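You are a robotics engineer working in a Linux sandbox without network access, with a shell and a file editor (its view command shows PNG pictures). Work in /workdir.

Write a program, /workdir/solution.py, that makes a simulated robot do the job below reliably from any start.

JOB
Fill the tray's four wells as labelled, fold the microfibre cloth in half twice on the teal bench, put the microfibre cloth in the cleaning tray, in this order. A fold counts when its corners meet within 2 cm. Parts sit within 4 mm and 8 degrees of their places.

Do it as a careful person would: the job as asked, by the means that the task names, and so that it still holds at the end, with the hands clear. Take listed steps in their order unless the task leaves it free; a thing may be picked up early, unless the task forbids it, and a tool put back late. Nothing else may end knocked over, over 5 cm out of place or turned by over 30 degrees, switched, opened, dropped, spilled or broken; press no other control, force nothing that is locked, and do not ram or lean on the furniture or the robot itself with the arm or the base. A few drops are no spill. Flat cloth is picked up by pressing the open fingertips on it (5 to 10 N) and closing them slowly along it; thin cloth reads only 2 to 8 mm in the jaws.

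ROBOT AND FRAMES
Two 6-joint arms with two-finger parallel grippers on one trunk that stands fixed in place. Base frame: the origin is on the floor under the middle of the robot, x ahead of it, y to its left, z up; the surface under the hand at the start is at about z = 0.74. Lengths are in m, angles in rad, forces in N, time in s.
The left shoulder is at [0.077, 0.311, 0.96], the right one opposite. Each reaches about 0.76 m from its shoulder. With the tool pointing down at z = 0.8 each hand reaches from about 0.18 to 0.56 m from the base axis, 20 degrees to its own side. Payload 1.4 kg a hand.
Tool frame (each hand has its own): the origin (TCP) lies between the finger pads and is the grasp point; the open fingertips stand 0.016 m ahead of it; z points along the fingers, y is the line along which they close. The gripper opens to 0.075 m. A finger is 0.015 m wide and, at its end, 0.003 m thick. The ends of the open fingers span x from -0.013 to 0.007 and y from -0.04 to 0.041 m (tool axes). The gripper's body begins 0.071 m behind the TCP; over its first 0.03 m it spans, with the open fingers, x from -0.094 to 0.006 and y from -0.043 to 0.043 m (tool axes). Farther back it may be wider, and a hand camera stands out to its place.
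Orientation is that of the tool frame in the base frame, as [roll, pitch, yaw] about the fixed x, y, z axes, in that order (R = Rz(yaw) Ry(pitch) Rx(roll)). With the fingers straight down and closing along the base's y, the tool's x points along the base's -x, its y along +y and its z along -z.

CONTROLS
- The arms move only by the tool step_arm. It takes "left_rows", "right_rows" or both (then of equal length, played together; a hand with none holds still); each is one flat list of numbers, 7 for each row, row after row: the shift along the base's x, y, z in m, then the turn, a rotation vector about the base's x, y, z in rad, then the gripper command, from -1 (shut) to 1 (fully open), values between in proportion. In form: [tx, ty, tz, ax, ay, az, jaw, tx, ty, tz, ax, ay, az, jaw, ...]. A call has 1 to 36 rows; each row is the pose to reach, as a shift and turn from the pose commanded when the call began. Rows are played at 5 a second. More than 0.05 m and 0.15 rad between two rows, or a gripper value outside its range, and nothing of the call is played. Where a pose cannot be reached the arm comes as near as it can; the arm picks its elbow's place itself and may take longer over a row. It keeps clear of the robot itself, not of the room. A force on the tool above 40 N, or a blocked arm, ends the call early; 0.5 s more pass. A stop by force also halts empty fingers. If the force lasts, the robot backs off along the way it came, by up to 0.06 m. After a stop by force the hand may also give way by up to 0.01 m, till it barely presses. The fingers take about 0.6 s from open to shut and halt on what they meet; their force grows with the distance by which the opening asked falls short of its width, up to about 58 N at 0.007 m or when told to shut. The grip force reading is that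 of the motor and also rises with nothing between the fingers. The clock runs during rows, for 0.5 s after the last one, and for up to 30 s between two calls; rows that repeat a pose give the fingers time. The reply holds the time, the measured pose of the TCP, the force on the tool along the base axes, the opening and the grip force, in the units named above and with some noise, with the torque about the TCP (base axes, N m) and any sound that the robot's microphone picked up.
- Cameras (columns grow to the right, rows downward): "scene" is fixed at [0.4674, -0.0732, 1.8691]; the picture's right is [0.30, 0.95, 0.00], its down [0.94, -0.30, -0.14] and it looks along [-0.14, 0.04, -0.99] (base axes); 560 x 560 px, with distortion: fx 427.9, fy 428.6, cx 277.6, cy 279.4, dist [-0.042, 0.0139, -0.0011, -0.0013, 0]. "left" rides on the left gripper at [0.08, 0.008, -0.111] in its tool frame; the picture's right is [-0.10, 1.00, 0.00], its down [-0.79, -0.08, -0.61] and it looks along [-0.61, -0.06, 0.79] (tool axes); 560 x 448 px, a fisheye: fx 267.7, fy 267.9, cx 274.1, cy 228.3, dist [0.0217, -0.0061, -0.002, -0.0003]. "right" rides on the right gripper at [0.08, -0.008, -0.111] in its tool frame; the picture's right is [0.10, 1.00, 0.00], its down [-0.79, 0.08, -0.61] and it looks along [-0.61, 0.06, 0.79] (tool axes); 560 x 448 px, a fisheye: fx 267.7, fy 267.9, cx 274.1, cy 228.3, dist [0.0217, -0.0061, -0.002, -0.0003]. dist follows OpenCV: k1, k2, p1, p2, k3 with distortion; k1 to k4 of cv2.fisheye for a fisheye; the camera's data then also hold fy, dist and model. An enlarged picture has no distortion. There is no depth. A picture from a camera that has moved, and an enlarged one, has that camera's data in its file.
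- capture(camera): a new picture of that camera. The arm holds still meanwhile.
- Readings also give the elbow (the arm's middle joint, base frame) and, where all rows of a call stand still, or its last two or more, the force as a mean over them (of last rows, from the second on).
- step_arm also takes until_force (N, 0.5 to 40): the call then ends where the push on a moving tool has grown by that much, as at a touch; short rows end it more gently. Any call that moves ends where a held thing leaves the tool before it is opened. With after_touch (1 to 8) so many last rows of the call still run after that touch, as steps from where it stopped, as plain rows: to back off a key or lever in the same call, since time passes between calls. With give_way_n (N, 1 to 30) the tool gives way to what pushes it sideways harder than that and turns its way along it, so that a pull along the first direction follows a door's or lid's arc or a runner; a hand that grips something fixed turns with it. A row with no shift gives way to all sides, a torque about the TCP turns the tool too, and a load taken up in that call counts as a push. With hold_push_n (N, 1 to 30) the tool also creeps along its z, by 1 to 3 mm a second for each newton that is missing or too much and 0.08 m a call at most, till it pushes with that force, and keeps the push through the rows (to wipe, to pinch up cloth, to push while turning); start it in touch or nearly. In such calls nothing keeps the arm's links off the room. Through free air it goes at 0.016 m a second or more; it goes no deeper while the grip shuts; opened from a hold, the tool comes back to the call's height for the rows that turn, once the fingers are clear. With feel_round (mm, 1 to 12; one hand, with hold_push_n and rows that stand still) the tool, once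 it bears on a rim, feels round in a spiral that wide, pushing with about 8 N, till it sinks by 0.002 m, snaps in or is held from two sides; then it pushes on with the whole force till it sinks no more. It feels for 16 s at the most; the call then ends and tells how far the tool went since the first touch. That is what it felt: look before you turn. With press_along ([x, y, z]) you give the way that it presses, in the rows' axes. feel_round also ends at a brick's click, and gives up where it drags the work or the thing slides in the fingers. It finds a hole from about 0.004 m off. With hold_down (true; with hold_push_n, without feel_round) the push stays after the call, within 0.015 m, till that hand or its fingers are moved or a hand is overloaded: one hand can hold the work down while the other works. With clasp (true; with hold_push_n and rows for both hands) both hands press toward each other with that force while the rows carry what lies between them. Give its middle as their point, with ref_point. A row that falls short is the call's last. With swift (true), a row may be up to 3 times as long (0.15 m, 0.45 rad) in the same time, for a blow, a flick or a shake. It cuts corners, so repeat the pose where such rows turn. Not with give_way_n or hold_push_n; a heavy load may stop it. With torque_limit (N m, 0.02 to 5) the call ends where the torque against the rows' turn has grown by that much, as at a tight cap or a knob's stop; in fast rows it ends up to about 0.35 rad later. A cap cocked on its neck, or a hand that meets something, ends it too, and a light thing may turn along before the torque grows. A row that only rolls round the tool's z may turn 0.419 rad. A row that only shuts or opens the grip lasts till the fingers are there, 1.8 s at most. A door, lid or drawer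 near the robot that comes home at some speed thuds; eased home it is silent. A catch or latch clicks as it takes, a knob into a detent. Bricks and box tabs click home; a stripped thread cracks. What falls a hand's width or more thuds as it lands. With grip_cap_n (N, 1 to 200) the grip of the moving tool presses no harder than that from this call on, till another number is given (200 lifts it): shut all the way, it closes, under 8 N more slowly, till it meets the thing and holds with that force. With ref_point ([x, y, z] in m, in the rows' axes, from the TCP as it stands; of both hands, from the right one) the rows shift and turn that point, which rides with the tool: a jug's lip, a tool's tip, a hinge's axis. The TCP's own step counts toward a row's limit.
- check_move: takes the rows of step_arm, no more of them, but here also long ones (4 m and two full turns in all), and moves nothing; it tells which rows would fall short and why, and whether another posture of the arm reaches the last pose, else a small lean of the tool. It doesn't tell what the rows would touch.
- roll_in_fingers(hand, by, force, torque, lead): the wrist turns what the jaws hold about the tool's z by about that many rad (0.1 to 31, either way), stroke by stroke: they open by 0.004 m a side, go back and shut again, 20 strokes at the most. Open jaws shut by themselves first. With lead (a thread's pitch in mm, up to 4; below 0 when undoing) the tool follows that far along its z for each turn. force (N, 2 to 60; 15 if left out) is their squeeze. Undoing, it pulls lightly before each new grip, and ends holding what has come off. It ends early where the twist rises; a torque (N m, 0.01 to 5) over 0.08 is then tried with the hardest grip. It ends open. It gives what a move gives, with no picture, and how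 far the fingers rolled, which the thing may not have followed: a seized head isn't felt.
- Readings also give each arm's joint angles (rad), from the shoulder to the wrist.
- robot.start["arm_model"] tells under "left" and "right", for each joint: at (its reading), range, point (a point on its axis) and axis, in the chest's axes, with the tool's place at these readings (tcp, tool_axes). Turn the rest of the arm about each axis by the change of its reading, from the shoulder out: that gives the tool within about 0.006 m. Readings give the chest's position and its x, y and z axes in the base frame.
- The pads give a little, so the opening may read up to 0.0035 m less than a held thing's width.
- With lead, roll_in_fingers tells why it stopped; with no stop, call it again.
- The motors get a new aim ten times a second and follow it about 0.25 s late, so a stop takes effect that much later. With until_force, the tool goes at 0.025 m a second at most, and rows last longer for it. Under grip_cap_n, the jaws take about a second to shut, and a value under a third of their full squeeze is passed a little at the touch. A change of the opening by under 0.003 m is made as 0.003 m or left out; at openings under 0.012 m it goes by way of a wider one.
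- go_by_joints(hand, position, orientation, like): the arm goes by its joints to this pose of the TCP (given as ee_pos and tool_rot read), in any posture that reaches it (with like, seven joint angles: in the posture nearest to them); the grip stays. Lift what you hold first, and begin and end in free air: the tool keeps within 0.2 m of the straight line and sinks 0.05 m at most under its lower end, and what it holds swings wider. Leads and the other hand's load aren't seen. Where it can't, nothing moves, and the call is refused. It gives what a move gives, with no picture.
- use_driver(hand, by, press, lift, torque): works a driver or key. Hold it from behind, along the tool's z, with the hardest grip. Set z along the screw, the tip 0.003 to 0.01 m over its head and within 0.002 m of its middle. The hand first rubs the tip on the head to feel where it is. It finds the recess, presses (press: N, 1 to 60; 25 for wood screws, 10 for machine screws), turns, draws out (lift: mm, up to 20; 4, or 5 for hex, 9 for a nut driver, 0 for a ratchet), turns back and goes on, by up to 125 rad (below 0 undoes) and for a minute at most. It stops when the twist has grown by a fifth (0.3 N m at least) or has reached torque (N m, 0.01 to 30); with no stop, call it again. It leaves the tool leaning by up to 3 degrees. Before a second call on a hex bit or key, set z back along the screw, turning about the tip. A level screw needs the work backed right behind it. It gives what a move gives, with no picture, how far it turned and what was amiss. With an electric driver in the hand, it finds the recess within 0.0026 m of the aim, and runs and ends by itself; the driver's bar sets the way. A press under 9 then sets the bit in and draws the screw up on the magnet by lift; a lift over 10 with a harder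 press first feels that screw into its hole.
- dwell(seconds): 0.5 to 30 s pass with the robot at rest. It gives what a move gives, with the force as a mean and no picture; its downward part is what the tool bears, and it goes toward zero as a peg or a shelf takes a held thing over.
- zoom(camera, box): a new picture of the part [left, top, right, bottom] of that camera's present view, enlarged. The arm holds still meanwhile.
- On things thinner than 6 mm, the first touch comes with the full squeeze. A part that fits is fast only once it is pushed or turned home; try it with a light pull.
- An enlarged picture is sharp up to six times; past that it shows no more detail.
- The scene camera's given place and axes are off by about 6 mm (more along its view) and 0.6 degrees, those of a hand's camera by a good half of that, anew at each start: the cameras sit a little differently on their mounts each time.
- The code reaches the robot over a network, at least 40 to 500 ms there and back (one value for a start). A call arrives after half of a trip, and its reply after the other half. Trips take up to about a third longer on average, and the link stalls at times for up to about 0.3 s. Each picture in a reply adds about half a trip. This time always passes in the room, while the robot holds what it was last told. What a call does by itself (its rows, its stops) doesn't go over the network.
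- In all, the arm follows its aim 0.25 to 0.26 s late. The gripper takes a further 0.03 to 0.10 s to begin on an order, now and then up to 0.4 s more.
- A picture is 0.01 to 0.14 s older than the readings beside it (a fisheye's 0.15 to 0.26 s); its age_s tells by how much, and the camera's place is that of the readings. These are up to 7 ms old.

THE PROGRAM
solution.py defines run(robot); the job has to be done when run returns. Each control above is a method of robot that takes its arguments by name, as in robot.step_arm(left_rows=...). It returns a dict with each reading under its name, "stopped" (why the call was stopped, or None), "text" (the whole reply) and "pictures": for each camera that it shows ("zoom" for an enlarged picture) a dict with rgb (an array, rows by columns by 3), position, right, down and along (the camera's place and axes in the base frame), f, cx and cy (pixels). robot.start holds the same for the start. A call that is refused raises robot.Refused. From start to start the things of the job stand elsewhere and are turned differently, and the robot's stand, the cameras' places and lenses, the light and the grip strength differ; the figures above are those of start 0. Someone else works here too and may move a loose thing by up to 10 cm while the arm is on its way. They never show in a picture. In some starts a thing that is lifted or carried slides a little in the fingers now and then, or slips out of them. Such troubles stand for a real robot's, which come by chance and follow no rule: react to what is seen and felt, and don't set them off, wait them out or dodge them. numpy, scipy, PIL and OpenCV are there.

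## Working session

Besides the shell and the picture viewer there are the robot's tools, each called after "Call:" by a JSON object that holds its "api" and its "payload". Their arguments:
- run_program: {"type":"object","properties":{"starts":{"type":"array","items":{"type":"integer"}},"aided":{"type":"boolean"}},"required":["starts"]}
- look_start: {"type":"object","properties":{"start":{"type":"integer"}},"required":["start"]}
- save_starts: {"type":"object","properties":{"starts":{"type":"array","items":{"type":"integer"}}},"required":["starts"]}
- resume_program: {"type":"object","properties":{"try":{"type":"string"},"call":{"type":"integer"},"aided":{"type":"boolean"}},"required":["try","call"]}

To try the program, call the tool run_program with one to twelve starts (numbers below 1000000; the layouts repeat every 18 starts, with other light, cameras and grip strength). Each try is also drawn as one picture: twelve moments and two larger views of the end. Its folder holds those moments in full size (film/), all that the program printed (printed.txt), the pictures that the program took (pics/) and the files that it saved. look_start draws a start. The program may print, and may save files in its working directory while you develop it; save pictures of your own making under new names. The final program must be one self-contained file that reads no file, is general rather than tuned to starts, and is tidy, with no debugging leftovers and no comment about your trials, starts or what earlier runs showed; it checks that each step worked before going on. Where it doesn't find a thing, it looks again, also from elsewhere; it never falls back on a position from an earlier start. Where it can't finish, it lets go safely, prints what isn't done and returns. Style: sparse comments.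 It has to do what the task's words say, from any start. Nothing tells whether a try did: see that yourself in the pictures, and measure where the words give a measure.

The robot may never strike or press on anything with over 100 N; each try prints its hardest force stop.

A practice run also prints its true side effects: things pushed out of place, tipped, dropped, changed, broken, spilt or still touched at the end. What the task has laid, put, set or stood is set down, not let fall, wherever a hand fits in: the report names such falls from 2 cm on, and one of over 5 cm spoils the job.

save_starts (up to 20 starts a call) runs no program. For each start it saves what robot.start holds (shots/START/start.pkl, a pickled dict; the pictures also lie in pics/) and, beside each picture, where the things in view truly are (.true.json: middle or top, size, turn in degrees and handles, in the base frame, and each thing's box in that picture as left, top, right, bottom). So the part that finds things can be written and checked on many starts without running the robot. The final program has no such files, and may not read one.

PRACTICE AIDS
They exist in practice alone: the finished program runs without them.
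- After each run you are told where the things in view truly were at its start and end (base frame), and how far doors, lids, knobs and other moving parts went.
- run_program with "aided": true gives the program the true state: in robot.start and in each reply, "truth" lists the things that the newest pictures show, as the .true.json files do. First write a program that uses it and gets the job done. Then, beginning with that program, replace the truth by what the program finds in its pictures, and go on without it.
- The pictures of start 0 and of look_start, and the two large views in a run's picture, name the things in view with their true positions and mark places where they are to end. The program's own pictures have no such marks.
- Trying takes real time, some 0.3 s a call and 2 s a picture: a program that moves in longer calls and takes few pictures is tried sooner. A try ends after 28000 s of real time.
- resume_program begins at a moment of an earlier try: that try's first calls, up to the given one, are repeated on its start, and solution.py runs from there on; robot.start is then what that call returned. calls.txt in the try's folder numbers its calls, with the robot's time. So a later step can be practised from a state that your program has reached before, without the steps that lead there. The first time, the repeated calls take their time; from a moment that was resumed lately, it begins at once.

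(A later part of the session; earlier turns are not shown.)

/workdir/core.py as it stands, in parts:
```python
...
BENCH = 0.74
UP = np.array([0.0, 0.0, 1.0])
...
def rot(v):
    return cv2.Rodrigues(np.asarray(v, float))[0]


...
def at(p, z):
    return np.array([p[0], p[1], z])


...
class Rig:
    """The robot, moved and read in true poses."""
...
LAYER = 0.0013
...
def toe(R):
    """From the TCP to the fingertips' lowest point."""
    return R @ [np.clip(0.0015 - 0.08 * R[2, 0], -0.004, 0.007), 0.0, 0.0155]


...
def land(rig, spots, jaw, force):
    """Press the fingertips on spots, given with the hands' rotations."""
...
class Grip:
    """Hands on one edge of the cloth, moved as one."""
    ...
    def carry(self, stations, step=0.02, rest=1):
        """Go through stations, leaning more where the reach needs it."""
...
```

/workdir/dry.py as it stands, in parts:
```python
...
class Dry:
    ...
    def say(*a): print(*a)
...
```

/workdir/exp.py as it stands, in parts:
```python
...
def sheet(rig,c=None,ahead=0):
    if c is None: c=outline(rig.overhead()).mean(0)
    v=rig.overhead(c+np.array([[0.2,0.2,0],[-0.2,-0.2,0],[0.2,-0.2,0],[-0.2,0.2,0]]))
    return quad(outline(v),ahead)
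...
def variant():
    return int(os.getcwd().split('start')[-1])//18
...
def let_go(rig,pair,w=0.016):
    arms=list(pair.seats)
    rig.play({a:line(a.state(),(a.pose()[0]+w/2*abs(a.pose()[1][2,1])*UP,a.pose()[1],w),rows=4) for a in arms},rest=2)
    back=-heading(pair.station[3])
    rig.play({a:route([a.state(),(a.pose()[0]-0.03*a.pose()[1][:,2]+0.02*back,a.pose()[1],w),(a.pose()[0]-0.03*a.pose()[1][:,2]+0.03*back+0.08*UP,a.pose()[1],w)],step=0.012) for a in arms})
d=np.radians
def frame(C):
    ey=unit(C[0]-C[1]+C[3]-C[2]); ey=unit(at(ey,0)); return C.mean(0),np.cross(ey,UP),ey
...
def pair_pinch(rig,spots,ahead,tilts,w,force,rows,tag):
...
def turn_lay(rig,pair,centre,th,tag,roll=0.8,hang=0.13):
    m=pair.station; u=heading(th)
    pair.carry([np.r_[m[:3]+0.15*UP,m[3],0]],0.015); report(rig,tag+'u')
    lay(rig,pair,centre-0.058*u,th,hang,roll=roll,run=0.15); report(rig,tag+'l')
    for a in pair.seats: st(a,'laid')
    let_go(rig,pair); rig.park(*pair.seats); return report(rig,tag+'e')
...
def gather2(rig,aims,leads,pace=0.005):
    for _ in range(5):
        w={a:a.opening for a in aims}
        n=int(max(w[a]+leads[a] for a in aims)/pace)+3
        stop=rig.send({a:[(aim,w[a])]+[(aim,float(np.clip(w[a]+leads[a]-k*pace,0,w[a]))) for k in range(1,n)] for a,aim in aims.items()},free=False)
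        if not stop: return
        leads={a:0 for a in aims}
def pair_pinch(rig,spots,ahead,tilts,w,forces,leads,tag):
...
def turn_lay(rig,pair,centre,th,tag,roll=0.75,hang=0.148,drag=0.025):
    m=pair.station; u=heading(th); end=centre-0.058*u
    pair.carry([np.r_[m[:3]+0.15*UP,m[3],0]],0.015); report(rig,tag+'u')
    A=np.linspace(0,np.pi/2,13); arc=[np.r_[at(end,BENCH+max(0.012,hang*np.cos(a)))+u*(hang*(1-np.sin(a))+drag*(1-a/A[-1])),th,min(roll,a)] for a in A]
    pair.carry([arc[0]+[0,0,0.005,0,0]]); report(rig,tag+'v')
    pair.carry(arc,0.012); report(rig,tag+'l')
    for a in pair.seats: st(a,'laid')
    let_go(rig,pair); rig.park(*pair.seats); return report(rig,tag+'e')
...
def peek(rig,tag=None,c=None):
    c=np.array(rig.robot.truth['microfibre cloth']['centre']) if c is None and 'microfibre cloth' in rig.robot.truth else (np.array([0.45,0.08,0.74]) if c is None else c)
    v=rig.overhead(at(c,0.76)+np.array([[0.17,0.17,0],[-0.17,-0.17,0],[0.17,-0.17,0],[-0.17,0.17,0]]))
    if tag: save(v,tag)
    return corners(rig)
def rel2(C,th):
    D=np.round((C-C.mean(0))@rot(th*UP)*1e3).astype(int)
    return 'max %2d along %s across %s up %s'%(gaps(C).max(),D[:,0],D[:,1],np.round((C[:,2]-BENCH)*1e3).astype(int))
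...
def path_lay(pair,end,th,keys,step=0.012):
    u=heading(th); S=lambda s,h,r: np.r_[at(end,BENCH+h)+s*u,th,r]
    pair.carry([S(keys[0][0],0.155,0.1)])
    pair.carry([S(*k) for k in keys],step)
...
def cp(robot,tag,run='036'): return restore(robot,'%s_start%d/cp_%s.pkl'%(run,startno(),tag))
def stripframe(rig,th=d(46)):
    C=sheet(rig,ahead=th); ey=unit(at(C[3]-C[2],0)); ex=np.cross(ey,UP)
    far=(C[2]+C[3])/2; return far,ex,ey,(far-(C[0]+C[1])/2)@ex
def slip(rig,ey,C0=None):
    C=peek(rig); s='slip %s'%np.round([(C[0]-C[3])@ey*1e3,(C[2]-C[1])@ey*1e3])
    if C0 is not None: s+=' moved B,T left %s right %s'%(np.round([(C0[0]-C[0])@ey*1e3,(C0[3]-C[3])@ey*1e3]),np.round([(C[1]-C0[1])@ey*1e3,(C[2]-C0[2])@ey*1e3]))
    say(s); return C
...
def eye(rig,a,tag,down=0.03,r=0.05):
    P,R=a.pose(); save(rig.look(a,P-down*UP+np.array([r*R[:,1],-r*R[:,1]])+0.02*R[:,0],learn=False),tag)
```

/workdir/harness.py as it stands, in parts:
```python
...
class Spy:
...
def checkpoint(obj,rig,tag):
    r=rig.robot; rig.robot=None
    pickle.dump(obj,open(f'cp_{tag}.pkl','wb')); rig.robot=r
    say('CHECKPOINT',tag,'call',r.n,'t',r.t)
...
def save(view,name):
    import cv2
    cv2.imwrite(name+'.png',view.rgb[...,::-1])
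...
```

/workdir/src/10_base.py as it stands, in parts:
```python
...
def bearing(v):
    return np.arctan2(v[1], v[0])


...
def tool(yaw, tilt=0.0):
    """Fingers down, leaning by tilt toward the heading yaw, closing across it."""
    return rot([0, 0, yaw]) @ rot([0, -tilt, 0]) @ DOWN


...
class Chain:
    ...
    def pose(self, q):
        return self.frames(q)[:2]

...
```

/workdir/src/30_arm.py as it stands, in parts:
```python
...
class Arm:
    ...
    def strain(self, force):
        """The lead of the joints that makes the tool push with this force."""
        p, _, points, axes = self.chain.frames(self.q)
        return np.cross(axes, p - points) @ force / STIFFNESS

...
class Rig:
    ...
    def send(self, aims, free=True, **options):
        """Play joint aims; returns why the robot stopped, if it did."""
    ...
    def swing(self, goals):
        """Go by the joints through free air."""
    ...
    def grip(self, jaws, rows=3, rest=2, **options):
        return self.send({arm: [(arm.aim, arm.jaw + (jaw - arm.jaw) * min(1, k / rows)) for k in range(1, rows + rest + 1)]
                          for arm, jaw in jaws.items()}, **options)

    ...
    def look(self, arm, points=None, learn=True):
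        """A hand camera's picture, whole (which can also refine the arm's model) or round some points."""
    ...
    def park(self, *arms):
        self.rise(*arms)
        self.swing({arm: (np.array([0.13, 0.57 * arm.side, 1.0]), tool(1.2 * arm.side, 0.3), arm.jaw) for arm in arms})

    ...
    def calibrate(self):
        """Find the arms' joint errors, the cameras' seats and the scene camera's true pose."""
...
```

View /workdir/tmp/m.png

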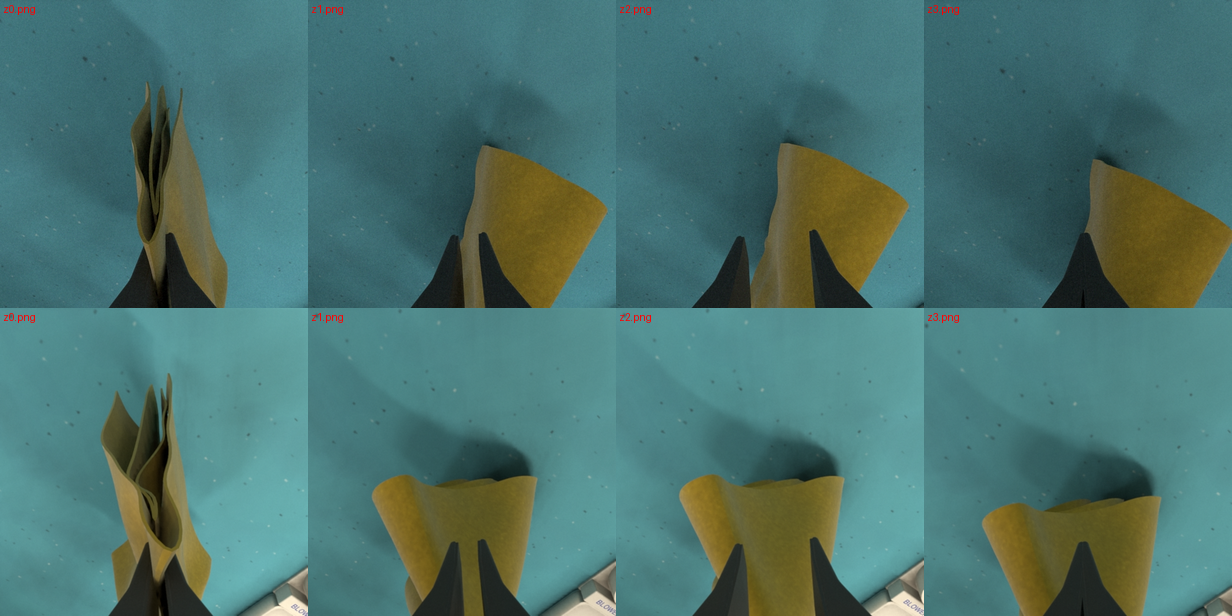

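```bash
cd /workdir; cat >> exp.py <<'EOF'
def first(robot,offset=0.0,site=(0.46,0.11),th=d(46)):
    rig=Rig(Spy(robot)); rig.calibrate(); rig.park(*rig.arms)
    C=sheet(rig); c,ex,ey=frame(C); inset=0.022
    pair=pair_pinch(rig,[at((C[0]+C[3])/2-inset*ey+offset/2*ex,BENCH+LAYER),at((C[1]+C[2])/2+inset*ey+offset/2*ex,BENCH+LAYER)],bearing(ex),d([8,8]),0.074,(8,8),(0,0.015),'f')
    checkpoint(pair,rig,'g1')
    C=turn_lay(rig,pair,np.r_[site,0],th,'f'); T=rot(th*UP)
    say('FOLD1 near-far L',np.round((C[0]-C[3])@T*1e3),'R',np.round((C[1]-C[2])@T*1e3)); checkpoint(rig,rig,'f1')
    return rig
def margin_fold(rig,insets=(0.002,0.022),tilts=(8,44),forces=(8,9),w=(0.074,0.074),leads=(0,0),th=d(46)):
    L,Rr=rig.arms; far,ex,ey,width=stripframe(rig,th); ahead=bearing(ex)-np.pi/2; say('PARAM',insets,tilts,forces,w,'width %.0f'%(width*1e3))
    spots=[at(far-insets[0]*ex,BENCH+LAYER),at(far-(width-insets[1])*ex,BENCH+2*LAYER)]
    G={a:(p,tool(ahead-a.side*np.pi/2,d(t))) for a,p,t in zip(rig.arms,spots,tilts)}
    rig.swing({L:(at(G[L][0],0.83)+[-0.03,0.03,0],G[L][1],w[0]),Rr:(at(G[Rr][0],0.83)-0.04*ex,G[Rr][1],w[1])})
    aims=land(rig,G,w[0],min(forces)); aims={a:aims[a]+a.strain(-(f-min(forces))*UP) for a,f in zip(rig.arms,forces)}
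    rig.send({a:[(q,a.jaw)]*3 for a,q in aims.items()},free=False); C0=slip(rig,ey)
    for a in G: say('   off',np.round((a.pose()[0]+toe(a.pose()[1])-G[a][0])@np.array([ex,ey,UP]).T*1e3,1))
    Z=lambda t: save(rig.look(L,at(far,0.745)+np.array([0.045*ey,-0.045*ey]),learn=False),t)
    Z('z0'); gather2(rig,aims,dict(zip(rig.arms,leads))); rig.grip({a:0 for a in G},1,2,free=False); slip(rig,ey,C0); Z('z1')
    pair=Grip(rig,list(G),ahead); checkpoint(pair,rig,'g2')
    m=pair.station; pair.carry([np.r_[m[:3]+0.16*UP-[0.02,0,0],m[3],0]],0.015); say('hang',rel2(peek(rig,'u'),m[3])); eye(rig,L,'z2')
    path_lay(pair,np.array([0.355,0.10,0]),0,[(0.195,0.135,0.1),(0.15,0.112,0.28),(0,0.012,0.8)]); say('laid',rel2(peek(rig,'l'),0))
    let_go(rig,pair,0.036); rig.park(*rig.arms); say('END',rel2(peek(rig,'e'),0)); checkpoint(rig,rig,'f2')
EOF
cat > solution.py <<'EOF'
import sys; sys.path.insert(0,'/workdir')
from exp import *
@guarded
def run(robot):
    if robot is None: margin_fold(cp(robot,'f1')); return
    v=variant()%2; rig=first(robot,(0.008,0.012)[v]); margin_fold(rig)
EOF
python dry.py 036_start154 f1 -1 | tail -1; python -c "print([l+18*v for v in (10,11) for l in (4,8,10,11)])"
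```

```text
END max  0 along [0 0 0 0] across [0 0 0 0] up [-740 -740 -740 -740]
[184, 188, 190, 191, 202, 206, 208, 209]
```

```bash
cd /workdir && ls && cat solution.py && wc -l src/* exp.py harness.py
```

```text
__pycache__
build.sh
core.py
dev.py
dry.py
exp.py
harness.py
mont.py
pics
runs
shots
show.sh
solution.py
src
start0
sum.sh
tmp
vis.py
import sys; sys.path.insert(0,'/workdir')
from exp import *
@guarded
def run(robot):
    if robot is None: margin_fold(cp(robot,'f1')); return
    v=variant()%2; rig=first(robot,(0.008,0.012)[v]); margin_fold(rig)
  142 src/10_base.py
  192 src/20_cam.py
  387 src/30_arm.py
   52 src/60_sheet.py
   80 src/70_fold.py
  414 exp.py
   33 harness.py
 1300 total
```

```bash
cd /workdir && cat src/10_base.py src/20_cam.py
```

```text
"""Fill the tray's wells, fold the cloth twice and lay it in the tray.

The scene camera maps the specks in the bench top. The hand cameras find themselves
on that map, which gives each arm's joint errors; all moves are planned in true poses.
"""
import re

import cv2
import numpy as np
from scipy import ndimage
from scipy.optimize import least_squares
from scipy.spatial import cKDTree
from scipy.spatial.transform import Rotation

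BENCH = 0.74
UP = np.array([0.0, 0.0, 1.0])
DOWN = np.diag([-1.0, 1.0, -1.0])
OPEN = 0.075
TIP = 0.016
JOINTS = [0, 1, 3, 4, 5, 6]


class Trouble(Exception):
    """A step that did not work."""


class OutOfReach(Trouble):
    """A move that the arm cannot make."""


# ---------------------------------------------------------------- geometry

def rot(v):
    return cv2.Rodrigues(np.asarray(v, float))[0]


def rotvec(R):
    return Rotation.from_matrix(R).as_rotvec()


def nearest_rotation(M):
    u, _, v = np.linalg.svd(np.asarray(M, float))
    return u @ v


def norm(v):
    return np.linalg.norm(v, axis=-1)


def unit(v):
    v = np.asarray(v, float)
    return v / (norm(v)[..., None] + 1e-12)


def wrap(a):
    return (a + np.pi) % (2 * np.pi) - np.pi


def heading(a):
    return np.array([np.cos(a), np.sin(a), 0.0])


def bearing(v):
    return np.arctan2(v[1], v[0])


def at(p, z):
    return np.array([p[0], p[1], z])


def tool(yaw, tilt=0.0):
    """Fingers down, leaning by tilt toward the heading yaw, closing across it."""
    return rot([0, 0, yaw]) @ rot([0, -tilt, 0]) @ DOWN


def yaw_tilt(R):
    yaw = bearing(np.cross(R[:, 1], UP))
    return yaw, np.arctan2(R[:, 2] @ heading(yaw), -R[2, 2])


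def skew(v):
    return np.cross(np.eye(3), np.asarray(v)[..., None, :])


def line(a, b, step=0.025, turn=0.1, rows=1):
    """Poses (position, rotation, opening) from after a up to b."""
    w = rotvec(b[1] @ a[1].T)
    n = int(max(rows, np.ceil(norm(b[0] - a[0]) / step), np.ceil(norm(w) / turn)))
    return [(a[0] + (b[0] - a[0]) * s, rot(w * s) @ a[1], a[2] + (b[2] - a[2]) * s)
            for s in np.arange(1, n + 1) / n]


def route(poses, **pace):
    return [p for a, b in zip(poses, poses[1:]) for p in line(a, b, **pace)]


class Chain:
    """Kinematics of one arm."""

    def __init__(self, model, chest):
        self.q0 = np.array(model['at'])[JOINTS]
        self.limits = np.array(model['range'])[JOINTS]
        self.points = np.array(model['point'])[JOINTS] + chest
        self.axes = unit(np.array(model['axis'])[JOINTS])
        self.p0 = np.array(model['tcp']) + chest
        self.R0 = nearest_rotation(np.array(model['tool_axes']).T)

    def frames(self, q):
        R, t, points, axes = np.eye(3), np.zeros(3), [], []
        for point, axis, angle in zip(self.points, self.axes, q - self.q0):
            points.append(R @ point + t)
            axes.append(R @ axis)
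            R = R @ rot(axis * angle)
            t = points[-1] - R @ point
        return R @ self.p0 + t, R @ self.R0, np.array(points), np.array(axes)

    def pose(self, q):
        return self.frames(q)[:2]

    def solve(self, p, R, q):
        """Joint angles for a pose, and how far they miss it."""
        for _ in range(30):
            now, turned, points, axes = self.frames(q)
            miss = np.r_[p - now, 0.2 * rotvec(R @ turned.T)]
            if np.abs(miss).max() < 3e-5:
                break
            J = np.vstack([np.cross(axes, now - points).T, 0.2 * axes.T])
            step = np.linalg.solve(J.T @ J + 1e-5 * np.eye(6), J.T @ miss)
            q = q + step * min(1.0, 0.4 / np.abs(step).max())
            q[2] = max(q[2], 0.3)
        return q, norm(miss)

    def load(self, q):
        """Rough gravity torque on each joint."""
        p, _, points, axes = self.frames(q)
        centres = [points[0], (points[1] + points[2]) / 2, (points[2] + points[3]) / 2,
                   points[4], points[5], 0.7 * points[5] + 0.3 * p]
        masses = np.array([0.0, 1.2, 0.9, 0.4, 0.35, 0.7])
        levers = np.triu(np.ones((6, 6)))[..., None] * (np.array(centres) - points[:, None])
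        return (axes * np.cross(masses @ levers, -9.8 * UP)).sum(1)


# ---------------------------------------------------------------- cameras

class View:
    """A picture with its camera."""

    def __init__(self, picture):
        self.rgb = picture['rgb']
        self.p = np.array(picture['position'], float)
        self.R = nearest_rotation(np.array([picture[k] for k in ('right', 'down', 'along')]).T)
        self.f = np.array([picture['f'], picture.get('fy', picture['f'])])
        self.c = np.array([picture['cx'], picture['cy']])
        self.model = picture.get('model')
        self.k = np.array(picture.get('dist', []), float)
        self.hand = None

    def _distort(self, x):
        if self.model != 'radial':
            return x
        k, a, b = self.k, x[..., :1], x[..., 1:]
        r = np.minimum(a * a + b * b, 2.0)
        tangent = [2 * k[2] * a * b + k[3] * (r + 2 * a * a), 2 * k[3] * a * b + k[2] * (r + 2 * b * b)]
        return x * (1 + k[0] * r + k[1] * r ** 2 + k[4] * r ** 3) + np.concatenate(tangent, -1)

    def _fisheye(self, t):
        return 1 + sum(k * t ** (2 * i + 2) for i, k in enumerate(self.k))

    def project(self, points):
        X = (np.asarray(points, float) - self.p) @ self.R
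        if self.model == 'fisheye':
            t = np.minimum(np.arctan2(norm(X[..., :2]), X[..., 2]), 1.6)[..., None]
            x = unit(X[..., :2]) * t * self._fisheye(t)
        else:
            x = self._distort(X[..., :2] / np.maximum(X[..., 2:], 1e-3))
        return x * self.f + self.c

    def rays(self, pixels):
        """Directions in the camera's axes."""
        d = (np.asarray(pixels, float) - self.c) / self.f
        if self.model == 'fisheye':
            t = r = norm(d)[..., None]
            for _ in range(6):
                t = r / self._fisheye(t)
            return np.concatenate([unit(d) * np.sin(t), np.cos(t)], -1)
        x = d
        for _ in range(6):
            x = x + d - self._distort(x)
        return unit(np.concatenate([x, np.ones_like(x[..., :1])], -1))

    def ground(self, pixels, z=BENCH):
        d = self.rays(pixels) @ self.R.T
        return self.p + d * (z - self.p[2]) / np.minimum(d[..., 2:], -1e-3)

    def inside(self, pixels, margin=0):
        size = np.array(self.rgb.shape[1::-1])
        ok = ((pixels >= margin) & (pixels <= size - 1 - margin)).all(-1)
        return ok & (norm(pixels - self.c) < 285 - margin) if self.model == 'fisheye' else ok

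    def box(self, points, margin=4):
        """A square zoom box round some points."""
        px = self.project(points).reshape(-1, 2)
        size = np.array(self.rgb.shape[1::-1]) - 1
        half = np.clip(np.ptp(px, axis=0).max() / 2 + margin, 35, size.min() / 2)
        mid = np.clip((px.min(0) + px.max(0)) / 2, half, size - half)
        return [int(v) for v in np.r_[mid - half, mid + half]]


def sample(image, pixels):
    flat = np.asarray(pixels, np.float32).reshape(-1, 2)
    padded = np.zeros((-(-len(flat) // 1000) * 1000, 2), np.float32)
    padded[:len(flat)] = flat
    out = cv2.remap(image, padded.reshape(-1, 1000, 2), None, cv2.INTER_LINEAR, borderMode=cv2.BORDER_REPLICATE)
    return out.reshape(len(padded), -1)[:len(flat)].reshape(np.shape(pixels)[:-1] + image.shape[2:])


def channels(rgb, blur=3):
    return np.moveaxis(cv2.medianBlur(rgb, blur).astype(np.float32) + 2, -1, 0)


def teal(rgb):
    r, g, b = channels(rgb, 5)
    return (r < 0.82 * g) & (b > 0.75 * g) & (b < 1.4 * g) & (g > 40)


def specks(rgb, least):
    """Light and dark specks in the bench top: pixels and signed strengths."""
    bench = ndimage.binary_closing(teal(rgb), iterations=2).astype(np.uint8)
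    bench = cv2.erode(bench, np.ones((11, 11), np.uint8), borderValue=0) > 0
    if bench.sum() < 500:
        return np.zeros((0, 2)), np.zeros(0)
    grey = np.log(rgb.astype(np.float32) @ np.float32([0.3, 0.4, 0.3]) + 8)
    d = cv2.GaussianBlur(grey, (0, 0), 1.1) - cv2.GaussianBlur(grey, (0, 0), 2.2)
    d /= 1.48 * np.median(np.abs(d[bench])) + 1e-6
    size = np.abs(d)
    y, x = np.nonzero(bench & (size > least) & (size >= cv2.dilate(size, np.ones((7, 7), np.uint8))))
    xx = d[y, x + 1] + d[y, x - 1] - 2 * d[y, x]
    yy = d[y + 1, x] + d[y - 1, x] - 2 * d[y, x]
    xy = (d[y + 1, x + 1] + d[y - 1, x - 1] - d[y + 1, x - 1] - d[y - 1, x + 1]) / 4
    round_ = xx * yy - xy ** 2 > 0.13 * (xx + yy) ** 2
    x, y, xx, yy = x[round_], y[round_], xx[round_], yy[round_]
    return np.c_[x - (d[y, x + 1] - d[y, x - 1]) / (2 * xx), y - (d[y + 1, x] - d[y - 1, x]) / (2 * yy)], d[y, x]


def bench_hits(p, R, rays, pivot):
    """Where rays meet the bench, and how that follows a shift and a turn about pivot."""
    w = rays @ R.T
    fall = np.minimum(w[:, 2], -0.05)
    reach = (BENCH - p[2]) / fall
    hits = p + w * reach[:, None]
    A = np.tile(np.eye(3)[:2], (len(w), 1, 1))
    A[:, :, 2] = -w[:, :2] / fall[:, None]
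    return hits[:, :2], np.concatenate([A, -A @ skew(hits - pivot)], 2), reach


def moved(p, R, x, pivot):
    return pivot + x[:3] + rot(x[3:]) @ (p - pivot), rot(x[3:]) @ R


class SpeckMap:
    """The bench's specks as the scene camera sees them."""

    def __init__(self, view):
        self.p, self.R = view.p, view.R
        self.rays, self.signs = np.zeros((0, 3)), np.zeros(0)
        self.place(self.p, self.R)

    def place(self, p, R):
        self.p, self.R = p, R
        self.xy, self.J, _ = bench_hits(p, R, self.rays, p)
        self.tree = cKDTree(np.c_[self.xy, self.signs])

    def add(self, view):
        pixels, strength = specks(view.rgb, 4.5)
        rays, signs = view.rays(pixels), np.sign(strength)
        new = self.tree.query(np.c_[bench_hits(self.p, self.R, rays, self.p)[0], signs])[0] > 0.002
        self.rays, self.signs = np.vstack([self.rays, rays[new]]), np.r_[self.signs, signs[new]]
        self.place(self.p, self.R)

    def _search(self, hits, J, noise, signs, prior, beam=120):
        """Beam search over the pairings of specks, with a Kalman update for each."""
        X, P, score = np.zeros((1, 6)), prior[None], np.zeros(1)
        for hit, Ji, N, sign in zip(hits, J, noise, signs):
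            guess = hit + X @ Ji.T
            PJ = P @ Ji.T
            S = Ji @ PJ + 2 * N
            W = np.linalg.inv(S)
            k = 24 if len(X) < beam else 6
            e = self.xy[self.tree.query(np.c_[guess, np.full(len(X), sign)], k)[1]] - guess[:, None]
            gain = np.log(6.4e-5) - 0.5 * (np.log(np.linalg.det(S))[:, None] + np.einsum('bki,bij,bkj->bk', e, W, e))
            gain = (np.c_[gain, np.full(len(X), np.log(0.4))] + score[:, None]).ravel()
            best = np.argsort(-gain)[:beam]
            b, c = np.divmod(best, k + 1)
            K = (PJ @ W)[b] * (c < k)[:, None, None]
            X = X[b] + np.einsum('bij,bj->bi', K, e[b, np.minimum(c, k - 1)])
            P, score = P[b] - K @ PJ[b].transpose(0, 2, 1), gain[best]
        return X[0], P[0], score[0]

    def locate(self, view, pivot, shift, turn):
        """The camera's true pose, its information, and how it follows the scene camera's pose."""
        pixels, strength = specks(view.rgb, 3.8)
        if len(pixels) < 6 or len(self.xy) < 100:
            return None
        rays, signs = view.rays(pixels), np.sign(strength)
        hits, J, reach = bench_hits(view.p, view.R, rays, pivot)
        usable = (reach < 0.5) & (np.abs(J[:, :, 2]).max(1) < 3) & (self.tree.query(np.c_[hits, signs])[0] < 0.04)
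        keep = [i for i in np.argsort(-np.minimum(np.abs(strength), 9) / np.sqrt(reach)) if usable[i]]
        if len(keep) < 6:
            return None
        rays, signs, hits, J, reach = rays[keep], signs[keep], hits[keep], J[keep], reach[keep]
        noise = J[:, :, :3] @ J[:, :, :3].transpose(0, 2, 1) * (reach[:, None, None] * 0.0026) ** 2
        noise += np.eye(2) * 0.0004 ** 2
        prior = np.diag(np.repeat([shift, turn], 3) ** 2)
        x, C, score = self._search(hits[:45], J[:45], noise[:45], signs[:45], prior)
        if score < (25 if turn > 0.02 else 12):
            return None
        guess = hits + J @ x
        for _ in range(5):
            match = self.tree.query(np.c_[guess, signs])[1]
            e = self.xy[match] - guess
            good = np.einsum('ni,nij,nj->n', e, np.linalg.inv(noise + J @ C @ J.transpose(0, 2, 1)), e) < 8
            p, R = moved(view.p, view.R, x, pivot)
            hits, J, _ = bench_hits(p, R, rays, pivot + x[:3])
            JW = J[good].transpose(0, 2, 1) @ np.linalg.inv(noise[good])
            info = (JW @ J[good]).sum(0)
            C = np.linalg.inv(info + np.linalg.inv(prior))
            dx = C @ (np.einsum('nij,nj->i', JW, (self.xy[match] - hits)[good]) - np.linalg.solve(prior, x))
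            x = np.r_[x[:3] + dx[:3], rotvec(rot(dx[3:]) @ rot(x[3:]))]
            guess = hits + J @ dx
        if good.sum() < 8:
            return None
        return moved(view.p, view.R, x, pivot), C, C @ (JW @ self.J[match[good]]).sum(0)
```

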